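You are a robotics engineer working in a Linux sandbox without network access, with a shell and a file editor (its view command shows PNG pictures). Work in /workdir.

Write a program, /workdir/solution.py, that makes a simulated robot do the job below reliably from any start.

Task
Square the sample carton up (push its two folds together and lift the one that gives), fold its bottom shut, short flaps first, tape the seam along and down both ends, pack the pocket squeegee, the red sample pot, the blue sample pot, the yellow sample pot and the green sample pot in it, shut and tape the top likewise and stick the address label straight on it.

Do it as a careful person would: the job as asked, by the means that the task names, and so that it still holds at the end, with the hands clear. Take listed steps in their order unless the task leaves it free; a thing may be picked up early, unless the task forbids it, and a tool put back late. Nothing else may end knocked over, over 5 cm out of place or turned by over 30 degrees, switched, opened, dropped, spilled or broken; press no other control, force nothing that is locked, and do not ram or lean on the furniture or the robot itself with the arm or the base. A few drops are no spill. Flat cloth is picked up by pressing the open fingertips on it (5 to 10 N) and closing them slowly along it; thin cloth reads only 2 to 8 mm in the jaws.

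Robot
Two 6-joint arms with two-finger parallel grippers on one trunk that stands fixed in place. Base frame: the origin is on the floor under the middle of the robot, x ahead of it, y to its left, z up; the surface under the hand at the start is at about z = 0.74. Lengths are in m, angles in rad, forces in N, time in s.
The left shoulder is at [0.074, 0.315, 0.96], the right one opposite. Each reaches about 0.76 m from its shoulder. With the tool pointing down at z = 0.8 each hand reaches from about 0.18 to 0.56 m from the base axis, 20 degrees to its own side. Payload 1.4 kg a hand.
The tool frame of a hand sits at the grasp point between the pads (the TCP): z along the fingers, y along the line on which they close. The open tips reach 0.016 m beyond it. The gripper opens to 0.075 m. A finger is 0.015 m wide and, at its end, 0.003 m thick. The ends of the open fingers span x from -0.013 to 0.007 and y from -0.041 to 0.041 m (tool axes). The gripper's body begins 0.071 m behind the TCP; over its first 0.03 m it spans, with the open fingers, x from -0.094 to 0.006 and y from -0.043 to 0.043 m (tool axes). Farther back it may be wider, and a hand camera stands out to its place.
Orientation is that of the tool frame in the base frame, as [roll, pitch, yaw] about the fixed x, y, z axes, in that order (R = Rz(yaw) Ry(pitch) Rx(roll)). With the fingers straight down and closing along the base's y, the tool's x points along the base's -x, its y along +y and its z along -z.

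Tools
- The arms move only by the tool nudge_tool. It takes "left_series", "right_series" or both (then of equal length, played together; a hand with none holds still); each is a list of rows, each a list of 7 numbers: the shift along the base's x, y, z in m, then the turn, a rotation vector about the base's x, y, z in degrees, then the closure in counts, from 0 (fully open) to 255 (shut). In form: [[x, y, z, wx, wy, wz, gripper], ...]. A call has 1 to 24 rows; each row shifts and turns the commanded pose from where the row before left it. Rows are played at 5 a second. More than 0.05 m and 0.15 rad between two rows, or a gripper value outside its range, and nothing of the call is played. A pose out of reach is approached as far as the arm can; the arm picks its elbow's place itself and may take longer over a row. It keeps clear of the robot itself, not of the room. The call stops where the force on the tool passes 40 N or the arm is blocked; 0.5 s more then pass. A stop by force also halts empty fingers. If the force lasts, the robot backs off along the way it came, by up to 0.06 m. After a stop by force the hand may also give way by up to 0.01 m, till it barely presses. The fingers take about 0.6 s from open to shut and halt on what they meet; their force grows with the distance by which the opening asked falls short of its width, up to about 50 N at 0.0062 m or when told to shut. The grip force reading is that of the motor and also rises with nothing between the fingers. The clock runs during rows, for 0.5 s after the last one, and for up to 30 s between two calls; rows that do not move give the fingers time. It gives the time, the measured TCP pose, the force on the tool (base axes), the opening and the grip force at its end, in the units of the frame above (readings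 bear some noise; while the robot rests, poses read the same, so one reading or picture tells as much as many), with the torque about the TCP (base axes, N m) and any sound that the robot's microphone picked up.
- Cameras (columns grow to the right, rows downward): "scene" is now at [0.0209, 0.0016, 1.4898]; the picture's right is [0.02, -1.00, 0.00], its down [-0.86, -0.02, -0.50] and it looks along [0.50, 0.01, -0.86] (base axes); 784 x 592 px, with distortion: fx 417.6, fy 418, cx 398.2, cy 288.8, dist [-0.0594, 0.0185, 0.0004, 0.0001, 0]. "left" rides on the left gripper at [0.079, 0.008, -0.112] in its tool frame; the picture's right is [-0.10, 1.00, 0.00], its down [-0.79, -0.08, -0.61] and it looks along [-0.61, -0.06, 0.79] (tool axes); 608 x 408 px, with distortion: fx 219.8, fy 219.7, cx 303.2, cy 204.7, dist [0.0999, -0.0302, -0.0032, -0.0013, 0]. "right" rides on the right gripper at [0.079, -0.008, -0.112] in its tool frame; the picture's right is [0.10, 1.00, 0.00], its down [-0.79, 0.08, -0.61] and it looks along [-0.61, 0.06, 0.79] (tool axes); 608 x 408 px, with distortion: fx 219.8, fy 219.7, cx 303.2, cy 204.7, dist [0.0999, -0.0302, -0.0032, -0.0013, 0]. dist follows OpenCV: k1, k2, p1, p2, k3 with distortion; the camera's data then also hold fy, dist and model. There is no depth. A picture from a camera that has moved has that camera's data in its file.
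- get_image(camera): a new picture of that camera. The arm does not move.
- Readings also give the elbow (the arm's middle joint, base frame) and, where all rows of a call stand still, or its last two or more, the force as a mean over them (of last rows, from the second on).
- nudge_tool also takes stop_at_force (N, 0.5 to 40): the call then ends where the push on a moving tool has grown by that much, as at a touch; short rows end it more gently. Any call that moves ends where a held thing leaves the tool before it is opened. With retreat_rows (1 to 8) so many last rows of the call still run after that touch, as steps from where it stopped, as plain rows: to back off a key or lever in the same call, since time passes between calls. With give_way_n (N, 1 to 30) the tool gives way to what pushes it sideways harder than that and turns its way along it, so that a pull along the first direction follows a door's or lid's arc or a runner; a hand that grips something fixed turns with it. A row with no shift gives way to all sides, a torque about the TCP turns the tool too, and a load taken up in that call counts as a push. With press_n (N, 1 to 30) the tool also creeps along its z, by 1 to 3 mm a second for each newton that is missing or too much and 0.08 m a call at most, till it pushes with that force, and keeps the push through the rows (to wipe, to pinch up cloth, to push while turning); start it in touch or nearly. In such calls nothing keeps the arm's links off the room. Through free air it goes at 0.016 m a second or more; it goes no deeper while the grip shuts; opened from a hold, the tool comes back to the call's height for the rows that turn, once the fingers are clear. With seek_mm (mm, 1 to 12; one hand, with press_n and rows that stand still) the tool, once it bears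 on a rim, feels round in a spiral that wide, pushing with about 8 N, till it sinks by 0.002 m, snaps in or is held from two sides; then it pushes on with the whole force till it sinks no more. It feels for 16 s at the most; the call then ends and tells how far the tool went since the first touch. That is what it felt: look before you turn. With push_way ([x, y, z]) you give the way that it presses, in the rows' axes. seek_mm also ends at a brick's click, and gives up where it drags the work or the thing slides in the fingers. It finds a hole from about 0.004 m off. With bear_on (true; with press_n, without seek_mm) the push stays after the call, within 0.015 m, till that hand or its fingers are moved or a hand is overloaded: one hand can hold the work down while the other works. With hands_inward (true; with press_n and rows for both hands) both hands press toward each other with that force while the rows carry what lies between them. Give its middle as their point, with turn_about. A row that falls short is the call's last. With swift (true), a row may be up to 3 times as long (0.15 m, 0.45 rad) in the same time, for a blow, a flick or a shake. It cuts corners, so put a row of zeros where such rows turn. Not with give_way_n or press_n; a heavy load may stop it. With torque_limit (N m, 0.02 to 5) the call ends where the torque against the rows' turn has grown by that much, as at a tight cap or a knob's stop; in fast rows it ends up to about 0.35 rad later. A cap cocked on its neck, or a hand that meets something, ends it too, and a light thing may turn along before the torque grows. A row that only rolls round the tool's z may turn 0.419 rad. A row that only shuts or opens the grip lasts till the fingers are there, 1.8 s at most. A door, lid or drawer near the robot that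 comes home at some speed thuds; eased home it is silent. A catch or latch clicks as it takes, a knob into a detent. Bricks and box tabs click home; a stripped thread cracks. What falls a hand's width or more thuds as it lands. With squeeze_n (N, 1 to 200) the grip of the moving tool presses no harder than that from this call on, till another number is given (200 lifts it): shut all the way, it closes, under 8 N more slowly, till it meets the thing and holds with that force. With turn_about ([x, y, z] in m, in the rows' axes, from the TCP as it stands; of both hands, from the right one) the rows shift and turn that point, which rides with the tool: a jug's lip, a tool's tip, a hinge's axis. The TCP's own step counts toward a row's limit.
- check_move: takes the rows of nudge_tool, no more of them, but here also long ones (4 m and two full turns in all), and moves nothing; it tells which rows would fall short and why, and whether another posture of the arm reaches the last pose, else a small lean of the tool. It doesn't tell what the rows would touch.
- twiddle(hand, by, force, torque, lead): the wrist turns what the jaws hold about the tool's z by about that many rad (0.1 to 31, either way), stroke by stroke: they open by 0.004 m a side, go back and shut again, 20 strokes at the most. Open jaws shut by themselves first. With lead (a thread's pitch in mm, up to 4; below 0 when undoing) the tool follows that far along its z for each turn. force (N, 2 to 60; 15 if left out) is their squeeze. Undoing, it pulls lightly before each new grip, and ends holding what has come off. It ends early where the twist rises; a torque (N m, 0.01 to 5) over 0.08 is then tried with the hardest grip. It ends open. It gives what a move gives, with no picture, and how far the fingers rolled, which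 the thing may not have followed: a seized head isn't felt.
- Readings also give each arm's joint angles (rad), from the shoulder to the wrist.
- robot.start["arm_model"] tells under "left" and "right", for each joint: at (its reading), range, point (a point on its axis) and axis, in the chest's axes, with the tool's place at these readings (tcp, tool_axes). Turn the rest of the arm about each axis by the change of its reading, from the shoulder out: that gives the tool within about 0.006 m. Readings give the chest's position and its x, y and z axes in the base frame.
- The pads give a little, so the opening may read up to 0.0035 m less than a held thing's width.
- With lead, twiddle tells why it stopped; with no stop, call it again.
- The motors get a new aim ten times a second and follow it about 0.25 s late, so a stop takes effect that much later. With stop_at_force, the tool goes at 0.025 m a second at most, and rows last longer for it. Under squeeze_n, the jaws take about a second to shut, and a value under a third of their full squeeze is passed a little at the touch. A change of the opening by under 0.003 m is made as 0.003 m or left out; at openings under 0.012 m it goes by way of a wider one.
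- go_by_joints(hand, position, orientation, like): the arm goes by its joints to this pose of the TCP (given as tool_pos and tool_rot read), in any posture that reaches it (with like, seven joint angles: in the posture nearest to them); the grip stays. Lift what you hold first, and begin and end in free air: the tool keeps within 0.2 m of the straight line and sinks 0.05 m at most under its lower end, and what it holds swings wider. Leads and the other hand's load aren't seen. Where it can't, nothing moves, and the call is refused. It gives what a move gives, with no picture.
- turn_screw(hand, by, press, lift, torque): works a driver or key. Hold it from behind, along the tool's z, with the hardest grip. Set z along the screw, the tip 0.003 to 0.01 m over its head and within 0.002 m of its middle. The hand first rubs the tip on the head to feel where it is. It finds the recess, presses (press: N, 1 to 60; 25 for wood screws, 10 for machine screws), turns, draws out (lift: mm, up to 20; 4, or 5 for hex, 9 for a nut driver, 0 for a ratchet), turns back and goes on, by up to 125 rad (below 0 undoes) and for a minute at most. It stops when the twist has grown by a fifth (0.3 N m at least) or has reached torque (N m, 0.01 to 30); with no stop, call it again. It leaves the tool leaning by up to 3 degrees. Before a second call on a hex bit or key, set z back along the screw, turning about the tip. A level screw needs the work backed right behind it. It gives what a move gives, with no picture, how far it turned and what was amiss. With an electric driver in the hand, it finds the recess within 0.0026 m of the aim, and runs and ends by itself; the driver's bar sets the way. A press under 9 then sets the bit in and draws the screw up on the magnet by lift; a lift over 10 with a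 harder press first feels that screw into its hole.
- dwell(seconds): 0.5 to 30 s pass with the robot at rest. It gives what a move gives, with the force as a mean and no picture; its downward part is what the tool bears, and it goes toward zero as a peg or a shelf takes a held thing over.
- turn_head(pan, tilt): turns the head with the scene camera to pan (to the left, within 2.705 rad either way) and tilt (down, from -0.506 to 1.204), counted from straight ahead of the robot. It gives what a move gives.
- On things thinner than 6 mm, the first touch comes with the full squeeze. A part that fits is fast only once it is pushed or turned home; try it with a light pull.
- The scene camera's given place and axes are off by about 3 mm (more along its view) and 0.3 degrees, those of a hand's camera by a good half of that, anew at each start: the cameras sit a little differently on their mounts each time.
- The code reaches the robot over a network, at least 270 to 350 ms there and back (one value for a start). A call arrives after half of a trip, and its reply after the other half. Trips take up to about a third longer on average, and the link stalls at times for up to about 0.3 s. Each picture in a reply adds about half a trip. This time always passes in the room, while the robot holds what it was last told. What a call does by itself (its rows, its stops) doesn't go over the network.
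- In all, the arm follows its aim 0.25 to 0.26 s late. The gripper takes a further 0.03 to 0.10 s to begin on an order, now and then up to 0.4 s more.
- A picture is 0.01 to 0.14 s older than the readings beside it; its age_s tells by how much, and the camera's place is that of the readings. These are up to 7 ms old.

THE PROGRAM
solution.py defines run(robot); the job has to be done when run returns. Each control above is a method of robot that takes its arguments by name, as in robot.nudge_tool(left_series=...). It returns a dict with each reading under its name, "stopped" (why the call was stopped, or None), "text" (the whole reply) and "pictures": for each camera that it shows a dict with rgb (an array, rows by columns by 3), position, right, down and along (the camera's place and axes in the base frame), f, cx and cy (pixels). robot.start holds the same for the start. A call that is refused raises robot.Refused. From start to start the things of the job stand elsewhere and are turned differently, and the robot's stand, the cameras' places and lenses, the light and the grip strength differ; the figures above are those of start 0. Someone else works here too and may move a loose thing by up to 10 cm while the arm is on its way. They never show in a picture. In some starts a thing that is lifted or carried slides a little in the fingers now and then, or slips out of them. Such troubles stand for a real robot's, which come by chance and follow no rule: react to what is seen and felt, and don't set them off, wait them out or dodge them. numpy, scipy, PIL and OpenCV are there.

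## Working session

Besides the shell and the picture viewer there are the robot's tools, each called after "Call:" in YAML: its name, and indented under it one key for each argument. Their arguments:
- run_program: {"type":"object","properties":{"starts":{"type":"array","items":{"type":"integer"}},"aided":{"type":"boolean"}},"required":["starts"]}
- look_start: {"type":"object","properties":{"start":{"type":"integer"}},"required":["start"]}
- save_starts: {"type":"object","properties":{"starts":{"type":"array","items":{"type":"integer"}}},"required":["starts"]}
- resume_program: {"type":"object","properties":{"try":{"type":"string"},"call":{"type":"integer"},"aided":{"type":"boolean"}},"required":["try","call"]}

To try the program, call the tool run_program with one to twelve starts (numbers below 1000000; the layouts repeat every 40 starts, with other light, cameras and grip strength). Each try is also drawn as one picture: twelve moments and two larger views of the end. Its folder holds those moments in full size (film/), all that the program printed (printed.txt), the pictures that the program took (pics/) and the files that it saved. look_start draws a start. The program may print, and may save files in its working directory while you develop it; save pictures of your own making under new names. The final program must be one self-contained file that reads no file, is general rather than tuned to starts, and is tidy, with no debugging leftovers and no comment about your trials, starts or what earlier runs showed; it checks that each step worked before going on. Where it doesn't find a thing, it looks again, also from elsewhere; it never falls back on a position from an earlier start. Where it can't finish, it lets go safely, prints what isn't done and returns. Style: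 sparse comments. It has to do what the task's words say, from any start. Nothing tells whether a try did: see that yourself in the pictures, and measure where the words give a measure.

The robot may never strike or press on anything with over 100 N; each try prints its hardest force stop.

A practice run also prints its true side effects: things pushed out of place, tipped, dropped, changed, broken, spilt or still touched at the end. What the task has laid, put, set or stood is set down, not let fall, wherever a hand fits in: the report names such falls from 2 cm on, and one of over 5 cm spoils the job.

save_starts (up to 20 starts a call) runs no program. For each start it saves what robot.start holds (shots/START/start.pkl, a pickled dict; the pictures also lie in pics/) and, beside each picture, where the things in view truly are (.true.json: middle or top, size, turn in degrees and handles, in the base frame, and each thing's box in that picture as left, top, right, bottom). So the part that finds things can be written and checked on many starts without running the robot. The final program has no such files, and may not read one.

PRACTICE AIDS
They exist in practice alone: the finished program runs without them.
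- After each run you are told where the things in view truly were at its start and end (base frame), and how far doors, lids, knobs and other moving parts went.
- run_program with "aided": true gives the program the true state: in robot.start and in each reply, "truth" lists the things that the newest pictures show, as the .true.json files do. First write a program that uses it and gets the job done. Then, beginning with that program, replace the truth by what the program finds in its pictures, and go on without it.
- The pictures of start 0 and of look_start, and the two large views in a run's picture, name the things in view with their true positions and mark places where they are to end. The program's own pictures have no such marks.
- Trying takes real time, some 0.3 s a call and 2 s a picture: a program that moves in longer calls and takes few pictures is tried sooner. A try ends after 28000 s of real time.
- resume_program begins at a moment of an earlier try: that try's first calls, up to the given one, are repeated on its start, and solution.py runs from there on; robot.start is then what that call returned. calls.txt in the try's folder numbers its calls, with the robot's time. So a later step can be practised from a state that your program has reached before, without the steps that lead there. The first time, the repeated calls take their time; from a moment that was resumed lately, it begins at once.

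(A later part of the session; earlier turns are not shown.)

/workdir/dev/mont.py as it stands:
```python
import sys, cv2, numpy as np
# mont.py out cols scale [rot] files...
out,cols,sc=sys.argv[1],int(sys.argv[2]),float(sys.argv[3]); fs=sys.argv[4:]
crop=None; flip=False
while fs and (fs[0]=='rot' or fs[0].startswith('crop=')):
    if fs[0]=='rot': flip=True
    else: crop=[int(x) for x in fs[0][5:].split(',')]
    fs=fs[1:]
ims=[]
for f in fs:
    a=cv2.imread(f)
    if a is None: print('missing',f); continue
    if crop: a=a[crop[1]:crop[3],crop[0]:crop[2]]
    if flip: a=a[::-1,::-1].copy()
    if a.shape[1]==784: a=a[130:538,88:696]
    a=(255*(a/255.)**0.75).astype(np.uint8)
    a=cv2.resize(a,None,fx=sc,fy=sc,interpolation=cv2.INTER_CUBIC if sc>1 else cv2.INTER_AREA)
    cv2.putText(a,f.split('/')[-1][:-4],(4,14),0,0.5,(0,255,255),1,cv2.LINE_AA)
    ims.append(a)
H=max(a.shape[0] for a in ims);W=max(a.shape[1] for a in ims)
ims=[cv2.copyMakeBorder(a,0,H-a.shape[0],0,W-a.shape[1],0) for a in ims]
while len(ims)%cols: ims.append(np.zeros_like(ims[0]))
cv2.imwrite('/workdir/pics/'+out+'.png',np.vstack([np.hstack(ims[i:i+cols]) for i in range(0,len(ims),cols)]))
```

```bash
cd /workdir/runs/008_start16; cut -c1-300 log.txt; python3 ../../dev/mont.py a 3 1 v/*.jpg
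```

```text
#36 t=85.5 shut | l [267. 520. 988.] lag [-1.  0. -2.] [-0.1  0.4 -0.4] F [ 0. -0. -1.] w 75.0 | r [ 354. -579.  764.] lag [-1. -0. -1.] [-0.2 -0.1 -0.2] F [-0.  0.  0.] w 21.9
(array([0.146 , 0.2514, 1.9412, 0.3705, 0.6021, 1.8168]), np.float64(0.2421679909298562))
#45 t=106.1 above | l [401.  37. 764.] lag [ 1. -3. 14.] [-0.3 -0.2  0.1] F [-0.  3.  5.] w 75.0 | r [426. -86. 974.] lag [  0.  -7. -26.] [-3.3  5.6 -2.5] F [ 0. -1. -4.] w 21.9
(array([461., -89., 783.]), np.float64(19.8))
    {'left wall': 2.0, 'left top flap': 0.0, 'left bottom flap': 0.0, 'front top flap': 0.0, 'front bottom flap': 0.0, 'back wall': 178.0} {'sample carton': ([0.407, -0.031, 0.742], -85.0, 0), 'red tape gun': ([0.469, -0.092, 0.934], -2.0, 90)}
KEEP above at call 47 t=106.1
#48 t=109.0 pressed | l [401.  37. 764.] lag [ 1. -3. 14.] [-0.3 -0.2  0.1] F [-0.  1.  6.] w 75.0 | r [426. -85. 954.] lag [ -0.  -6. -18.] [-3.1  4.3 -2.2] F [ 0. -1. -2.] w 21.9
(array([464., -87., 764.]), np.float64(21.0))
#50 t=111.6 drag | l [401.  37. 764.] lag [ 1. -3. 14.] [-0.3 -0.3  0.1] F [-1.  1.  6.] w 75.0 | r [387. -84. 953.] lag [  1.  -5. -19.] [-2.7  3.8 -1.7] F [ 4. -1. -3.] w 21.9
(array([427., -85., 763.]), np.float64(21.5))
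#52 t=114.2 drag | l [401.  37. 764.] lag [ 1. -3. 14.] [-0.3 -0.3  0.1] F [-0.  1.  6.] w 75.0 | r [346. -81. 953.] lag [ -0.  -2. -19.] [-2.4  4.4 -1.7] F [ 4. -1. -4.] w 21.9
(array([384., -81., 763.]), np.float64(21.0))
#54 t=116.8 drag | l [401.  37. 764.] lag [ 1. -3. 14.] [-0.3 -0.3  0.1] F [-1.  1.  5.] w 75.0 | r [303. -83. 953.] lag [ -2.  -4. -19.] [-2.7  4.7 -1.7] F [ 3. -1. -4.] w 21.9
(array([341., -84., 763.]), np.float64(20.7))
    {'left wall': 2.0, 'left top flap': 0.0, 'left bottom flap': 0.0, 'front top flap': 0.0, 'front bottom flap': 0.0, 'back wall': 178.0} {'sample carton': ([0.407, -0.031, 0.742], -85.0, 0), 'red tape gun': ([0.348, -0.088, 0.915], 1.0, 90)}
KEEP laid at call 56 t=116.8
#57 t=119.7 lift | l [401.  37. 764.] lag [ 1. -3. 14.] [-0.3 -0.3  0.1] F [-1.  1.  6.] w 75.0 | r [302. -83. 979.] lag [ -4.  -4. -23.] [-3.   5.3 -2. ] F [-0. -0. -6.] w 21.9
(array([337., -85., 788.]), np.float64(20.1))
#59 t=122.3 lift | l [401.  37. 764.] lag [ 1. -3. 14.] [-0.3 -0.3  0.1] F [-1.  1.  5.] w 75.0 | r [ 303.  -82. 1018.] lag [ -3.  -3. -24.] [-3.1  5.4 -2. ] F [ 1.  0. -6.] w 21.9
(array([338., -85., 827.]), np.float64(19.9))
```

View /workdir/pics/a.png

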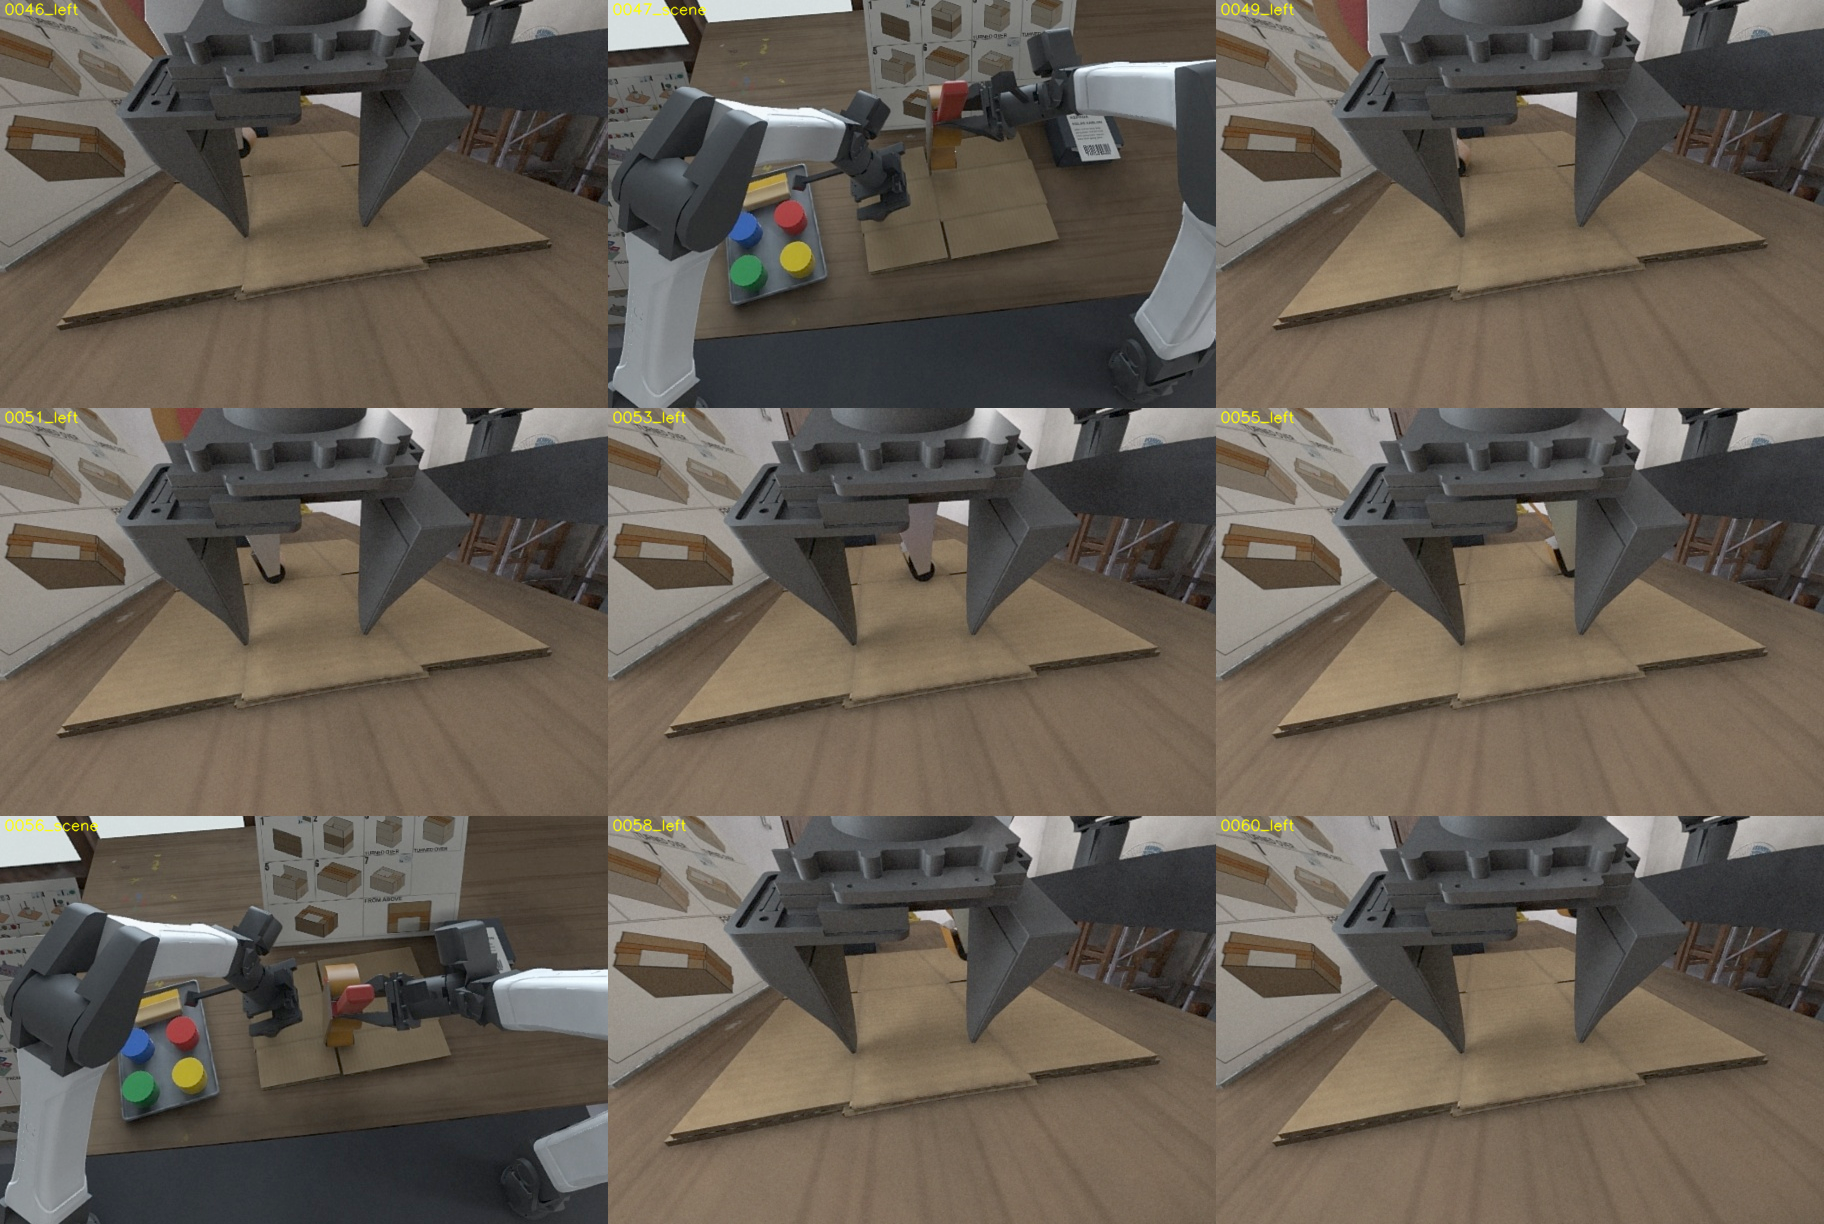

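```bash
cd /workdir; ls dev; wc -l dev/*.py; cat dev/build.sh
```

```text
arms.py
build.sh
cal1.pkl
cal1.py
cal2.py
cam.py
core0.py
dbg.py
dv.py
e1.py
e2.py
e3.py
e4.py
e5.py
kin.py
mont.py
see.py
t1.py
  146 dev/arms.py
   66 dev/cal1.py
   29 dev/cal2.py
   37 dev/cam.py
   56 dev/core0.py
   94 dev/dbg.py
   33 dev/dv.py
   34 dev/e1.py
   31 dev/e2.py
   12 dev/e3.py
   33 dev/e4.py
   57 dev/e5.py
   98 dev/kin.py
   23 dev/mont.py
  261 dev/see.py
   14 dev/t1.py
 1024 total
#!/bin/bash
# build.sh exp.py : development build
cd /workdir/dev; cat kin.py cam.py arms.py see.py $(cat parts.txt 2>/dev/null) dbg.py "$@" > ../solution.py; python3 -m py_compile ../solution.py
```

```bash
cd /workdir/dev; cat kin.py cam.py arms.py
```

```text
import numpy as np
import cv2
from scipy.ndimage import map_coordinates
from scipy.optimize import least_squares
from scipy.spatial.transform import Rotation

PI = np.pi
X, Y, Z = np.eye(3)
SIDE = {'left': 1.0, 'right': -1.0}
DOWN = np.diag([-1.0, 1.0, -1.0])
Q_MIN = np.array([-2.583, -1.536, 0.035, -1.536, 0.035, -2.059])
Q_MAX = np.array([3.019, 2.059, 3.054, 1.536, 3.107, 2.059])
WRIST_TO_TCP = np.array([0.044, 0.0, 0.1663])
SHOULDER_Z = 0.96


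def vec(*a):
    return np.array(a, float)


def unit(v):
    v = np.asarray(v, float)
    return v / (np.linalg.norm(v) + 1e-12)


def rot(axis, deg):
    return Rotation.from_rotvec(unit(axis) * np.radians(deg)).as_matrix()


def expm(w):
    return Rotation.from_rotvec(w).as_matrix()


def logm(R):
    return Rotation.from_matrix(R).as_rotvec()


def frame(z, x):
    """Tool axes with the fingers along z and the camera's side towards x."""
    z = unit(z)
    x = unit(np.asarray(x, float) - z * np.dot(x, z))
    return np.column_stack([x, np.cross(z, x), z])


def _rx(a):
    c, s = np.cos(a), np.sin(a)
    return np.array([[1, 0, 0], [0, c, -s], [0, s, c]])


def _ry(a):
    c, s = np.cos(a), np.sin(a)
    return np.array([[c, 0, s], [0, 1, 0], [-s, 0, c]])


def _rz(a):
    c, s = np.cos(a), np.sin(a)
    return np.array([[c, -s, 0], [s, c, 0], [0, 0, 1]])


def chain(hand, q):
    """TCP, tool axes, and a point and the axis of every joint."""
    s = SIDE[hand]
    p1 = vec(0.06, 0.3 * s, SHOULDER_Z)
    R1 = _rz(-s * q[0])
    p2 = p1 + R1 @ vec(0.02, 0, 0)
    R2 = R1 @ _ry(q[1])
    p3 = p2 + R2 @ vec(0, 0, 0.264)
    R3 = R2 @ _ry(q[2] - PI / 2)
    p4 = p3 + R3 @ vec(0.245, 0, 0.06)
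    R4 = R3 @ _ry(q[3] - PI / 2)
    p5 = p4 + R4 @ vec(0, 0, -0.074)
    R5 = R4 @ _rx(s * (q[4] - PI / 2))
    R = R5 @ _rz(s * q[5]) @ DOWN
    points = np.array([p1, p2, p3, p4, p5, p5])
    axes = np.array([-s * Z, R1[:, 1], R1[:, 1], R1[:, 1], s * R4[:, 0], s * R5[:, 2]])
    return p5 + R @ WRIST_TO_TCP, R, points, axes


def ik(hand, p, R):
    """Joint angles for a pose and their least margin to the limits (below 0: out of reach)."""
    s = SIDE[hand]
    w = p - R @ WRIST_TO_TCP - vec(0.06, 0.3 * s, SHOULDER_Z)
    a1 = np.arctan2(w[1], w[0])
    M = _rz(-a1) @ R @ DOWN
    a5 = -np.arcsin(np.clip(M[1, 2], -1, 1))
    pitch = np.arctan2(M[0, 2], M[2, 2])
    a6 = np.arctan2(M[1, 0], M[1, 1])
    r = np.hypot(w[0], w[1]) - 0.02 + 0.074 * np.sin(pitch)
    h = w[2] + 0.074 * np.cos(pitch)
    upper, fore, bend = 0.264, np.hypot(0.245, 0.06), np.arctan2(0.245, 0.06)
    d = np.hypot(r, h)
    c = np.clip((d * d - upper ** 2 - fore ** 2) / (2 * upper * fore), -1, 1)
    e = np.arccos(c)
    q2 = np.arctan2(r, h) - np.arctan2(fore * np.sin(e), upper + fore * c)
    q3 = e - bend + PI / 2
    q = vec(-s * a1, q2, q3, pitch - q2 - q3 + PI, s * a5 + PI / 2, s * a6)
    margin = min(np.min(q - Q_MIN), np.min(Q_MAX - q), (upper + fore - d) * 10)
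    return q, margin


class View:
    """A picture with its camera. R's columns are the picture's right, down and along."""

    def __init__(self, pic):
        self.rgb = np.ascontiguousarray(pic['rgb'])
        self.p = np.array(pic['position'], float)
        u, _, vt = np.linalg.svd(np.column_stack([pic['right'], pic['down'], pic['along']]))
        self.R = u @ vt
        self.K = np.array([[pic['f'], 0, pic['cx']], [0, pic.get('fy', pic['f']), pic['cy']], [0, 0, 1.0]])
        self.dist = np.array(pic.get('dist', np.zeros(5)), float)
        self.h, self.w = self.rgb.shape[:2]

    def project(self, pts):
        c = (np.asarray(pts, float) - self.p) @ self.R
        depth = np.maximum(c[..., 2], 1e-3)
        x, y = c[..., 0] / depth, c[..., 1] / depth
        k1, k2, p1, p2, k3 = self.dist
        r2 = np.minimum(x * x + y * y, 3.0)
        s = 1 + r2 * (k1 + r2 * (k2 + r2 * k3))
        u = x * s + 2 * p1 * x * y + p2 * (r2 + 2 * x * x)
        v = y * s + p1 * (r2 + 2 * y * y) + 2 * p2 * x * y
        return np.stack([self.K[0, 0] * u + self.K[0, 2], self.K[1, 1] * v + self.K[1, 2]], -1)

    def rays(self, px):
        px = np.asarray(px, float)
        n = cv2.undistortPointsIter(px.reshape(-1, 1, 2), self.K, self.dist, None, None, (3, 30, 1e-6)).reshape(-1, 2)
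        return (np.c_[n, np.ones(len(n))] @ self.R.T).reshape(px.shape[:-1] + (3,))

    def on_plane(self, px, z):
        d = self.rays(px)
        return self.p + d * ((z - self.p[2]) / d[..., 2:3])

    def sample(self, pts, img=None):
        px = self.project(pts).astype(np.float32)
        return cv2.remap(self.rgb if img is None else img, px[..., 0], px[..., 1], cv2.INTER_LINEAR)


class Trouble(Exception):
    """A step that could not be done."""


def blend(a, b, t):
    return a[0] + t * (b[0] - a[0]), expm(t * logm(b[1] @ a[1].T)) @ a[1]


class Calibration:
    """How an arm truly stands: joint zeros, shift and turn of its foot, shift and turn of its camera."""
    SIGMA = np.r_[np.radians([0.6, 0.6, 1.0, 4.0, 3.0, 1.0]), [0.012] * 3, np.radians([0.4, 0.7, 0.3]),
                  [0.0017] * 3, np.radians([0.2] * 3)]

    def __init__(self, hand, x=None):
        self.hand = hand
        self.x = np.zeros(18) if x is None else x
        self.foot = vec(0.06, 0.3 * SIDE[hand], 0.92)
        self.tilt = expm(self.x[9:12])

    def true(self, p, R):
        p, R = chain(self.hand, ik(self.hand, p, R)[0] + self.x[:6])[:2]
        return self.foot + self.tilt @ (p - self.foot) + self.x[6:9], self.tilt @ R

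    def joints(self, p, R):
        q, margin = ik(self.hand, self.foot + self.tilt.T @ (p - self.x[6:9] - self.foot), self.tilt.T @ R)
        q = q - self.x[:6]
        return q, min(np.min(q - Q_MIN), np.min(Q_MAX - q), 1.0 if margin > 0 else q[2] - 0.3)

    def read(self, p, R):
        return chain(self.hand, self.joints(p, R)[0])[:2]

    def camera(self, reading, place, axes):
        p, R = self.true(*reading)
        to_true = R @ reading[1].T
        return p + to_true @ (place - reading[0]) + R @ self.x[12:15], R @ expm(self.x[15:18]) @ R.T @ to_true @ axes


class Body:
    """The two arms and the cameras, in true coordinates."""

    def __init__(self, robot):
        self.robot = robot
        self.last = robot.start
        self.cal = {h: Calibration(h) for h in SIDE}
        self.sent = {h: self.reading(h) for h in SIDE}
        self.trim = {h: (np.zeros(3), np.eye(3)) for h in SIDE}
        self.grip = {h: 0.0 for h in SIDE}
        self.head = np.zeros(6)

    def call(self, name, **args):
        reply = getattr(self.robot, name)(**args)
        if 'left_tool_pos' in reply:
            self.last = reply
        return reply

    def reading(self, h):
        return np.array(self.last[h + '_tool_pos']), Rotation.from_euler('xyz', self.last[h + '_tool_rot']).as_matrix()

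    def pose(self, h):
        return self.cal[h].true(*self.reading(h))

    def aim(self, h):
        return self.cal[h].true(*self.sent[h])

    def width(self, h):
        return self.last[h + '_gripper_width']

    def force(self, h):
        return np.array(self.last.get(h + '_mean force', self.last[h + '_force']))

    def margin(self, h, pose):
        return self.cal[h].joints(*pose)[1]

    def look(self, camera='scene'):
        view = View(self.call('get_image', camera=camera)['pictures'][camera])
        view.name = camera
        view.given = view.p, view.R
        view.hands = {h: (*self.pose(h), self.width(h)) for h in SIDE}
        if camera == 'scene':
            view.p, view.R = view.p + view.R @ self.head[:3], view.R @ expm(self.head[3:])
        else:
            view.reading = self.reading(camera)
            view.p, view.R = self.cal[camera].camera(view.reading, *view.given)
        return view

    def move(self, left=None, right=None, step=0.04, turn=0.12, rest=0, **options):
        """Takes each hand through its poses; lists of equal length are played in step."""
        ways = {h: w if isinstance(w, list) else [w] for h, w in (('left', left), ('right', right)) if w is not None}
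        legs = max(len(w) for w in ways.values())
        ways = {h: [self.aim(h)] + w + [w[-1]] * (legs - len(w)) for h, w in ways.items()}
        stations = {h: [] for h in ways}
        for i in range(legs):
            n = max(max(np.linalg.norm(w[i + 1][0] - w[i][0]) / step, np.linalg.norm(logm(w[i + 1][1] @ w[i][1].T)) / turn)
                    for w in ways.values())
            n = max(1, int(np.ceil(n - 1e-6)))
            for h, w in ways.items():
                stations[h] += [self.within_reach(h, blend(w[i], w[i + 1], (k + 1) / n)) for k in range(n)]
        for h in ways:
            stations[h] += [stations[h][-1]] * rest
        return self.play(stations, **options)

    def within_reach(self, h, pose):
        q = self.cal[h].joints(*pose)[0]
        return chain(h, np.clip(q, Q_MIN + vec(0.1, 0.1, 0.27, 0.1, 0.1, 0.1), Q_MAX - 0.1))[:2]

    def play(self, stations, **options):
        total = len(next(iter(stations.values())))
        size = int(np.ceil(total / np.ceil(total / 24)))
        for first in range(0, total, size):
            series = {}
            for h, way in stations.items():
                rows, (p, R) = [], self.sent[h]
                for p1, R1 in way[first:first + size]:
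                    d, w = p1 - p, logm(R1 @ R.T)
                    cut = min(1.0, 0.049 / (np.linalg.norm(d) + 1e-9), 0.148 / (np.linalg.norm(w) + 1e-9))
                    rows.append([round(float(v), 6) for v in (*(d * cut), *np.degrees(w * cut), self.grip[h])])
                    p, R = p + d * cut, expm(w * cut) @ R
                series[h + '_series'] = rows
                self.sent[h] = p, R
            reply = self.call('nudge_tool', **series, **options)
            if reply['stopped']:
                for h in stations:
                    self.sent[h] = self.reading(h)
                return False
        return True

    def settle(self, tries=2, within=0.0015, **goals):
        """Shifts the command until the readings meet the goal."""
        for _ in range(tries):
            fix = {}
            for h, (p, R) in goals.items():
                (p1, R1), (p0, R0) = self.pose(h), self.aim(h)
                if np.linalg.norm(p - p1) > within or np.linalg.norm(logm(R @ R1.T)) > 10 * within:
                    fix[h] = p0 + p - p1, R @ R1.T @ R0
            if not fix:
                return
            self.move(**fix)

    def jaws(self, rows=4, left=None, right=None, **options):
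        """Sets the openings, in m."""
        hands = {h: w for h, w in (('left', left), ('right', right)) if w is not None}
        for h, w in hands.items():
            self.grip[h] = float(np.clip(round(255 * (1 - w / 0.075)), 0, 255))
        return self.play({h: [self.sent[h]] * rows for h in hands}, **options)
```

```bash
cd /workdir/dev; cat see.py dbg.py dv.py e5.py
```

```text
TABLE = 0.74
PARK = {h: (vec(0.27, 0.52 * SIDE[h], 0.99), rot(Z, 35 * SIDE[h]) @ rot(Y, -25) @ DOWN) for h in SIDE}


def box_corners(lo, hi):
    return np.array([[x, y, z] for x in (lo[0], hi[0]) for y in (lo[1], hi[1]) for z in (lo[2], hi[2])])


def hand_hulls(width):
    """Convex pieces that cover a hand, in tool axes."""
    w = width / 2
    hulls = [box_corners((-0.094, -0.05, -0.11), (0.008, 0.05, -0.069))]
    for s in (-1, 1):
        hulls.append(np.r_[box_corners((-0.013, s * w, 0.016), (0.007, s * (w + 0.004), 0.016)),
                           box_corners((-0.06, s * w, -0.085), (0.008, s * (w + 0.034), -0.06))])
    return hulls


def robot_mask(view, hands=None):
    """Where the robot may stand in front of the table."""
    mask = np.zeros((view.h, view.w), np.uint8)
    ball = box_corners((-1, -1, -1), (1, 1, 1)) * 0.6
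    ball = np.r_[ball, np.eye(3), -np.eye(3)]
    solids = [box_corners((-0.1, -0.42, 0.85), (0.165, 0.42, 0.895))]
    for h, (p, R, width) in view.hands.items():
        if hands is not None and h not in hands:
            continue
        solids += [p + c @ R.T for c in hand_hulls(width)]
        if h != view.name:
            P = chain(h, ik(h, p, R)[0])[2]
            links = [(P[0], P[1], 0.055), (P[1], P[2], 0.055), (P[2], P[3], 0.055), (P[3], P[4], 0.055),
                     (P[4], p + R @ vec(-0.044, 0, -0.1), 0.04),
                     (p + R @ vec(-0.02, 0, -0.13), p + R @ vec(0.085, 0, -0.122), 0.028)]
            solids += [np.r_[a + r * ball, b + r * ball] for a, b, r in links]
    for pts in solids:
        i, j = np.triu_indices(len(pts), 1)
        pts = np.concatenate([pts[i] + t * (pts[j] - pts[i]) for t in np.linspace(0, 1, 7)])
        c = (pts - view.p) @ view.R
        pts = pts[c[:, 2] > 0.45 * np.linalg.norm(c, axis=1)]
        if len(pts) > 2:
            cv2.fillConvexPoly(mask, cv2.convexHull(view.project(pts).astype(np.int32)), 1)
    mask = cv2.dilate(mask, np.ones((7, 7), np.uint8))
    mask[:3] = mask[-3:] = 1
    mask[:, :3] = mask[:, -3:] = 1
    return mask


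def brightness(view):
    return cv2.GaussianBlur(np.log(view.rgb.astype(np.float32).mean(2) + 20), (0, 0), 0.8)


def along_edges(edges, spacing):
    points, tangents = [], []
    for a, b in edges:
        n = max(2, int(np.linalg.norm(b - a) / spacing))
        points += [a + t * (b - a) for t in (np.arange(n) + 0.5) / n]
        tangents += [unit(b - a)] * n
    return np.array(points), np.array(tangents)


def flat_outline():
    """Outline of the flat carton about the middle of its lower long wall, anticlockwise."""
    a, b = 0.122, 0.126
    lines = [(-0.1, -a, 0.042, -a), (0.049, -b, 0.25, -b), (0.25, b, 0.049, b), (0.042, a, -0.1, a),
             (0.2505, -b, 0.2505, -0.055), (0.2545, -0.045, 0.2545, 0.045), (0.2505, 0.055, 0.2505, b),
             (-0.1005, a, -0.1005, 0.052), (-0.1045, 0.045, -0.1045, -0.045), (-0.1005, -0.052, -0.1005, -a)]

    def point(u, v):
        return vec(u, v, min(0.013, 0.0075 + (u + 0.105) * 0.035))
    return along_edges([(point(*l[:2]), point(*l[2:])) for l in lines], 0.008)


def on_table(x):
    return vec(x[0], x[1], TABLE), _rz(x[2])


def bright_edges(view, light, mask, points, inward, reach):
    """For each model point the strongest rise in brightness nearby, across its edge."""
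    px = view.project(points)
    t = view.project(points + 0.002 * np.cross(inward, Z)) - px
    normal = np.c_[-t[:, 1], t[:, 0]] / (np.linalg.norm(t, axis=1)[:, None] + 1e-9)
    normal *= np.sign((normal * (view.project(points + 0.002 * inward) - px)).sum(1))[:, None]
    s = np.arange(-reach, reach + 0.1, 0.25)
    line = px[:, None] + normal[:, None] * s[None, :, None]
    where = [line[..., 1], line[..., 0]]
    hidden = map_coordinates(mask, where, order=0, cval=1) > 0
    rise = np.gradient(map_coordinates(light, where, order=1, mode='nearest'), axis=1) * 4 * ~hidden
    k = rise.argmax(1)
    seen = ~hidden[:, len(s) // 2] & ((points - view.p) @ view.R[:, 2] > 0.03)
    return line[np.arange(len(px)), k], normal, seen & (rise.max(1) > 0.03) & (k > 0) & (k < len(s) - 1), seen


def find_flat(view):
    """Place and turn of the flat carton in a picture from the head, and how well it fits (0 to 1)."""
    points, tangents = flat_outline()
    inward = np.cross(Z, tangents)
    light, mask, cell = brightness(view), robot_mask(view), 0.003
    xs, ys = np.arange(-0.05, 0.95, cell), np.arange(-0.7, 0.7, cell)
    grid = np.stack([*np.meshgrid(xs, ys, indexing='ij'), np.full((len(xs), len(ys)), TABLE + 0.012)], -1)
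    top = cv2.GaussianBlur(view.sample(grid, light), (0, 0), 1.0)
    free = view.sample(grid, 1.0 - mask.astype(np.float32)) > 0.99
    gx, gy = [g * free for g in np.gradient(top)]
    i0, i1, j0, j1 = 85, 235, 120, 345
    best = (-1e9,)
    for yaw in np.radians(np.arange(-150, -29, 1.5)):
        R = _rz(yaw)
        score = np.zeros((i1 - i0, j1 - j0), np.float32)
        for (di, dj), n in zip(np.round((points[::2] @ R.T)[:, :2] / cell).astype(int).clip(-85, 95), inward[::2] @ R.T):
            part = np.s_[i0 + di:i1 + di, j0 + dj:j1 + dj]
            score += np.clip(gx[part] * n[0] + gy[part] * n[1], -0.02, 0.06)
        i, j = np.unravel_index(score.argmax(), score.shape)
        best = max(best, (score[i, j], xs[i0 + i], ys[j0 + j], yaw))
    x = np.array(best[1:])
    for reach in (4, 3, 2):
        o, R = on_table(x)
        target, normal, ok, seen = bright_edges(view, light, mask, o + points @ R.T, inward @ R.T, reach)

        def error(x):
            o, R = on_table(x)
            return ((view.project(o + points[ok] @ R.T) - target[ok]) * normal[ok]).sum(1)
        if ok.sum() < 20:
            return x, 0.0
        x = least_squares(error, x, loss='cauchy', f_scale=0.7).x
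    return x, (abs(error(x)) < 1.5).sum() / len(points)


def survey_poses(body, h, flat, count, seed):
    """Varied postures from which the hand's camera sees most of the flat carton."""
    o, R = on_table(flat)
    middle = o + R @ vec(0.075, 0, 0.01)
    rng, found = np.random.default_rng(seed), []
    for _ in range(3000):
        R = rot(Z, -SIDE[h] * rng.uniform(-20, 120)) @ rot(X, rng.uniform(-40, 40)) @ rot(Y, rng.uniform(-40, 25)) @ DOWN
        eye = middle - R @ unit(vec(-0.22, 0, 1)) * rng.uniform(0.29, 0.36)
        p = eye - R @ vec(0.079, 0, -0.112)
        q, margin = body.cal[h].joints(p, R)
        if margin > 0.25 and 0.88 < p[2] < 1.02 and eye[2] > 0.97 and 0.24 < p[0] < middle[0] + 0.04:
            found.append((q, (p, R)))
    chosen = [min(found, key=lambda f: np.linalg.norm(f[0][3:] - vec(1.0, PI / 2, 0)))]
    while len(chosen) < count:
        chosen.append(max(found, key=lambda f: min(np.linalg.norm(f[0] - c[0]) for c in chosen)))
    way = chosen[:1]
    rest = chosen[1:]
    while rest:
        way.append(rest.pop(int(np.argmin([np.linalg.norm(c[0] - way[-1][0]) for c in rest]))))
    return [pose for _, pose in way]


class Survey:
    """Fits both arms and the head's camera to pictures of the flat carton."""

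    def __init__(self, body, view, flat):
        self.body, self.shots = body, []
        self.points, tangents = flat_outline()
        self.inward = np.cross(Z, tangents)
        self.x = np.r_[flat, np.zeros(42)]
        self.sigma = np.r_[1.0, 1.0, 1.0, 0.003, 0.003, 0.005, np.radians([0.25] * 3), Calibration.SIGMA, Calibration.SIGMA]
        self.prior = self.x.copy()
        self.add(view)

    @staticmethod
    def part(h):
        return np.s_[9:27] if h == 'left' else np.s_[27:45]

    def place(self, view, x):
        if view.name == 'scene':
            p, R = view.given
            view.p, view.R = p + R @ x[3:6], R @ expm(x[6:9])
        else:
            view.p, view.R = Calibration(view.name, x[self.part(view.name)]).camera(view.reading, *view.given)

    def error(self, shot, x):
        view, target, normal, ok = shot
        self.place(view, x)
        o, R = on_table(x)
        return ((view.project(o + self.points[ok] @ R.T) - target[ok]) * normal[ok]).sum(1)

    def solve(self, shots, free, scale):
        def full(y):
            x = self.x.copy()
            x[free] = y
            return x

        def errors(y):
            x = full(y)
            e = np.concatenate([self.error(s, x) for s in shots]) / scale
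            return np.r_[0.5 * np.sign(e) * np.sqrt(np.log1p(e * e)), ((x - self.prior) / self.sigma)[free]]
        return full(least_squares(errors, self.x[free], x_scale=self.sigma[free].clip(0, 0.05), max_nfev=12).x)

    def match(self, view, light, mask, x, reach):
        self.place(view, x)
        o, R = on_table(x)
        *found, seen = bright_edges(view, light, mask, o + self.points @ R.T, self.inward @ R.T, reach)
        return (view, *found), seen.sum()

    def add(self, view):
        light, mask = brightness(view), robot_mask(view)
        if view.name == 'scene':
            self.shots.append(self.match(view, light, mask, self.x, 3)[0])
            return True
        known = [s for s in self.shots if s[0].name == view.name]
        free, before, best = self.part(view.name), self.x, (0.6, None, None)
        for reaches in ((8, 5, 3, 2), (28, 18, 12, 8, 5, 3, 2), (16, 12, 8, 5, 3, 2)):
            self.x = before
            for reach in reaches:
                shot, seen = self.match(view, light, mask, self.x, reach)
                self.x = self.solve(known + [shot], free, max(1.0, reach / 4))
            share = (abs(self.error(shot, self.x)) < 1.5).sum() / max(seen, 60)
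            if share > best[0]:
                best = share, self.x, shot
            if share > 0.9:
                break
        self.x = before
        if best[1] is None:
            return False
        self.x = best[1]
        self.shots.append(best[2])
        self.apply()
        return True

    def apply(self):
        for h in SIDE:
            self.body.cal[h] = Calibration(h, self.x[self.part(h)].copy())
        self.body.head = self.x[3:9].copy()

    def finish(self):
        self.x = self.solve(self.shots, np.s_[:], 1.0)
        self.apply()
        return self.x[:3].copy()


def swing(body, **goals):
    """Moves through free air, evenly in the joints."""
    ways = {}
    for h, goal in goals.items():
        q0, q1 = (body.cal[h].joints(*pose)[0] for pose in (body.aim(h), goal))
        ways[h] = q0, q1
    n = max(int(np.ceil(np.abs(q1 - q0).max() / 0.095)) for q0, q1 in ways.values()) + 1
    return body.move(**{h: [body.cal[h].true(*chain(h, q0 + (q1 - q0) * (k + 1) / n)[:2]) for k in range(n)]
                        for h, (q0, q1) in ways.items()}, step=0.049, turn=0.148)


def calibrate(body):
    swing(body, **PARK)
    body.call('turn_head', pan=-0.1, tilt=1.0)
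    view = body.look()
    flat, fit = find_flat(view)
    if fit < 0.5:
        raise Trouble('the flat carton was not found')
    survey = Survey(body, view, flat)
    for h in SIDE:
        good = 0
        for pose in survey_poses(body, h, flat, 6, 0):
            swing(body, **{h: pose})
            good += survey.add(body.look(h))
        swing(body, **{h: PARK[h]})
        if good < 3:
            raise Trouble(f'the {h} hand could not be checked against the carton')
    return survey.finish()


import pickle, time, os, sys, traceback
np.set_printoptions(precision=4, suppress=True, linewidth=200)
LOG = open('log.txt', 'w')


def log(*a):
    print(*a, file=LOG, flush=True)


class Counted:
    def __init__(self, robot, n=0):
        self._r, self.n, self.start, self.Refused = robot, n, robot.start, robot.Refused
        self.truth = {t['name']: t for t in robot.start.get('truth') or []}
        self.fresh = []
        self.pics = 0

    def __getattr__(self, name):
        f = getattr(self._r, name)

        def g(**kw):
            r = f(**kw)
            self.n += 1
            if r.get('truth'):
                self.fresh = [t['name'] for t in r['truth']]
                self.truth.update({t['name']: t for t in r['truth']})
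            if name != 'get_image':
                extra = [l for l in r['text'].split('\n') if not l.startswith(('time_s', 'left_', 'right_', 'chest', 'head pan', 'left joints', 'right joints'))]
                if r.get('stopped') or extra:
                    log(f'  #{self.n} {name}', r.get('stopped'), extra)
            return r
        return g


_look = Body.look


def _dbg_look(self, camera='scene'):
    v = _look(self, camera)
    n = self.robot.n
    v.n = n
    v.truth = {k: self.robot.truth[k] for k in self.robot.fresh}
    os.makedirs('v', exist_ok=True)
    pickle.dump(v.__dict__, open(f'v/{n:04d}_{camera}.pkl', 'wb'))
    cv2.imwrite(f'v/{n:04d}_{camera}.jpg', v.rgb[..., ::-1] if camera == 'scene' else v.rgb[::-1, ::-1, ::-1], [1, 95])
    return v


Body.look = _dbg_look


def tell(b, tag='', hands=('left', 'right')):
    s = f'#{b.robot.n} t={b.last["time_s"]} {tag}'
    for h in hands:
        (p, R), (p0, R0) = b.pose(h), b.aim(h)
        s += f' | {h[0]} {(p * 1000).round()} lag {((p - p0) * 1000).round()} {np.degrees(logm(R @ R0.T)).round(1)} F {b.force(h).round()} w {b.width(h) * 1000:.1f}'
    log(s)


def angles(b):
    T = b.robot.truth
    log('   ', {k[14:]: T[k]['now'] for k in b.robot.fresh if 'now' in T[k]}, {k: (T[k]['centre'], T[k]['yaw'], T[k]['tilt']) for k in b.robot.fresh if k in ('sample carton', 'red tape gun')})


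def keep(b, tag, **more):
    d = {k: v for k, v in b.__dict__.items() if k not in ('robot', 'cal')}
    d['last'] = {k: v for k, v in b.last.items() if k != 'pictures'}
    pickle.dump((d, {h: c.x for h, c in b.cal.items()}, b.robot.n, b.robot.truth, more), open(f'state_{tag}.pkl', 'wb'))
    log(f'KEEP {tag} at call {b.robot.n} t={b.last["time_s"]}')


def restore(robot, run, tag):
    d, cal, n, truth, more = pickle.load(open(f'/workdir/runs/{run}/state_{tag}.pkl', 'rb'))
    b = Body.__new__(Body)
    b.__dict__.update(d)
    b.robot = Counted(robot, n)
    b.robot.truth = truth
    b.cal = {h: Calibration(h, x) for h, x in cal.items()}
    return b, more


def eye_pose(b, h, target, eye, axis=(-0.3, 0, 1)):
    """Hand pose whose camera stands at eye and sees target; the roll with the best margin."""
    a, d, best = unit(axis), unit(target - eye), None
    R0 = Rotation.align_vectors([d], [a])[0].as_matrix()
    for r in range(0, 360, 10):
        R = rot(d, r) @ R0
        pose = eye - R @ vec(0.079, 0, -0.112), R
        m = min(b.margin(h, pose), 0.5) + pose[0][2] * 0.5
        if best is None or m > best[0]:
            best = m, pose
    log('eye pose margin', round(b.margin(h, best[1]), 2), best[1][0])
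    return best[1]
import os, pickle, json, sys, glob, time
for _f in ('kin','cam','arms','see'): exec(open(f'/workdir/dev/{_f}.py').read())
np.set_printoptions(precision=4,suppress=True,linewidth=160)
def load(path):
    pic,last,truth=pickle.load(open(path,'rb'))
    return View(pic),last,{t['name']:t for t in (truth or [])}
def lv(run,n):
    f=glob.glob(f'/workdir/runs/{run}*/v/{n:04d}_*.pkl')[0]
    v=View.__new__(View); v.__dict__.update(pickle.load(open(f,'rb'))); return v
def start_view(s,cam='scene'):
    d=pickle.load(open(f'/workdir/shots/{s}/start.pkl','rb')); v=View(d['pictures'][cam]); v.name=cam; v.given=v.p,v.R
    v.hands={h:(np.array(d[h+'_tool_pos']),Rotation.from_euler('xyz',d[h+'_tool_rot']).as_matrix(),d[h+'_gripper_width']) for h in SIDE}
    v.truth={t['name']:t for t in json.load(open(f'/workdir/shots/{s}/pics/000_{cam}.true.json'))['things']}
    return v
def ortho(v,o,ex,ey,ur,vr,res=0.0005,grid=0.01,gain=1.0):
    us=np.arange(ur[0],ur[1]-1e-9,res); vs=np.arange(vr[1],vr[0]+1e-9,-res)
    P=o+us[None,:,None]*ex+vs[:,None,None]*ey
    px=v.project(P).astype(np.float32)
    im=cv2.remap(v.rgb,px[...,0],px[...,1],cv2.INTER_CUBIC)[...,::-1]
    im=(255*(im/255.)**(1/gain)).astype(np.uint8).copy()
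    if grid:
        for u in np.arange(np.ceil(ur[0]/grid)*grid,ur[1],grid):
            for w in np.arange(np.ceil(vr[0]/grid)*grid,vr[1],grid):
                c=(int(round((u-ur[0])/res)),int(round((vr[1]-w)/res)))
                big=abs(u/grid/5-round(u/grid/5))<.01 and abs(w/grid/5-round(w/grid/5))<.01
                cv2.circle(im,c,2 if big else 1 if grid/res>25 else 0,(255,255,0),-1)
                if big: cv2.putText(im,f'{u*1000:.0f},{w*1000:.0f}',(c[0]+3,c[1]-3),0,0.33,(255,255,0),1,cv2.LINE_AA)
    return im
def sheet(name,ims,cols):
    H=max(a.shape[0] for a in ims);W=max(a.shape[1] for a in ims)
    ims=[cv2.copyMakeBorder(a,0,H-a.shape[0],0,W-a.shape[1],0) for a in ims]
    while len(ims)%cols: ims.append(np.zeros_like(ims[0]))
    cv2.imwrite('/workdir/pics/'+name+'.png',np.vstack([np.hstack(ims[i:i+cols]) for i in range(0,len(ims),cols)]))


def gun_R(lean, az=0.0):
    """Gun axes: nose down, handle leaning toward the robot by lean degrees."""
    return rot(Z, az) @ rot(Y, -lean) @ np.column_stack([-Z, X, -Y])


def run(robot):
    b, m = restore(robot, '006_start16', 'cal')
    g = b.robot.truth['red tape gun']
    G = rot(Z, g['yaw']); o = vec(*g['centre']) - 0.003 * X
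    GR = rot(Y, -30) @ DOWN
    R = G @ GR
    p = o + G @ vec(-0.052, -0.017, -0.004)
    swing(b, right=(p + 0.12 * Z, R))
    b.jaws(right=0.06)
    b.move(right=(p + 0.04 * Z, R)); b.settle(right=(p + 0.04 * Z, R))
    b.move(right=(p, R), step=0.02); b.settle(right=(p, R))
    b.jaws(right=0)
    tell(b, 'shut')
    GP = vec(-0.191, 0.032, -0.004)
    hand = lambda c, G: (c + G @ GP, G @ GR)

    def roller():
        p, R = b.pose('right'); G = R @ GR.T
        return ((p - G @ GP) * 1000).round(), round(np.degrees(np.arctan2(G[0, 0], -G[2, 0])), 1)
    b.move(right=(p + 0.2 * Z, R), step=0.03)
    c = vec(0.46, -0.09, 0.765)
    log(b.cal['right'].joints(*hand(c + 0.06 * Z, gun_R(20))))
    swing(b, right=hand(c + 0.09 * Z, gun_R(20)))
    L = (vec(0.40, 0.04, 0.775), rot(X, -25) @ rot(Z, -90) @ DOWN)
    swing(b, left=(L[0] + 0.1 * Z, L[1]))
    b.move(left=L)
    b.move(left=(L[0] - 0.025 * Z, L[1]), step=0.01)
    b.move(right=hand(c + 0.02 * Z, gun_R(20))); b.settle(right=hand(c + 0.02 * Z, gun_R(20)))
    tell(b, 'above'); log(roller())
    b.look('left'); b.look(); angles(b)
    keep(b, 'above')
    p0, R0 = b.aim('right')
    b.move(right=(p0 - 0.028 * Z, R0), step=0.01, rest=2)
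    tell(b, 'pressed'); log(roller())
    b.look('left')
    for i in range(3):
        p0, R0 = b.aim('right')
        b.move(right=(p0 - 0.04 * X, R0), step=0.01, rest=2)
        tell(b, 'drag'); log(roller())
        b.look('left')
    b.look(); angles(b)
    keep(b, 'laid')
    p0, R0 = b.aim('right')
    b.move(right=(p0 + 0.03 * Z, R0), step=0.01, rest=2)
    tell(b, 'lift'); log(roller())
    b.look('left')
    p0, R0 = b.aim('right')
    b.move(right=(p0 + 0.04 * Z, R0), step=0.01, rest=2)
    tell(b, 'lift'); log(roller())
    b.look('left')
```

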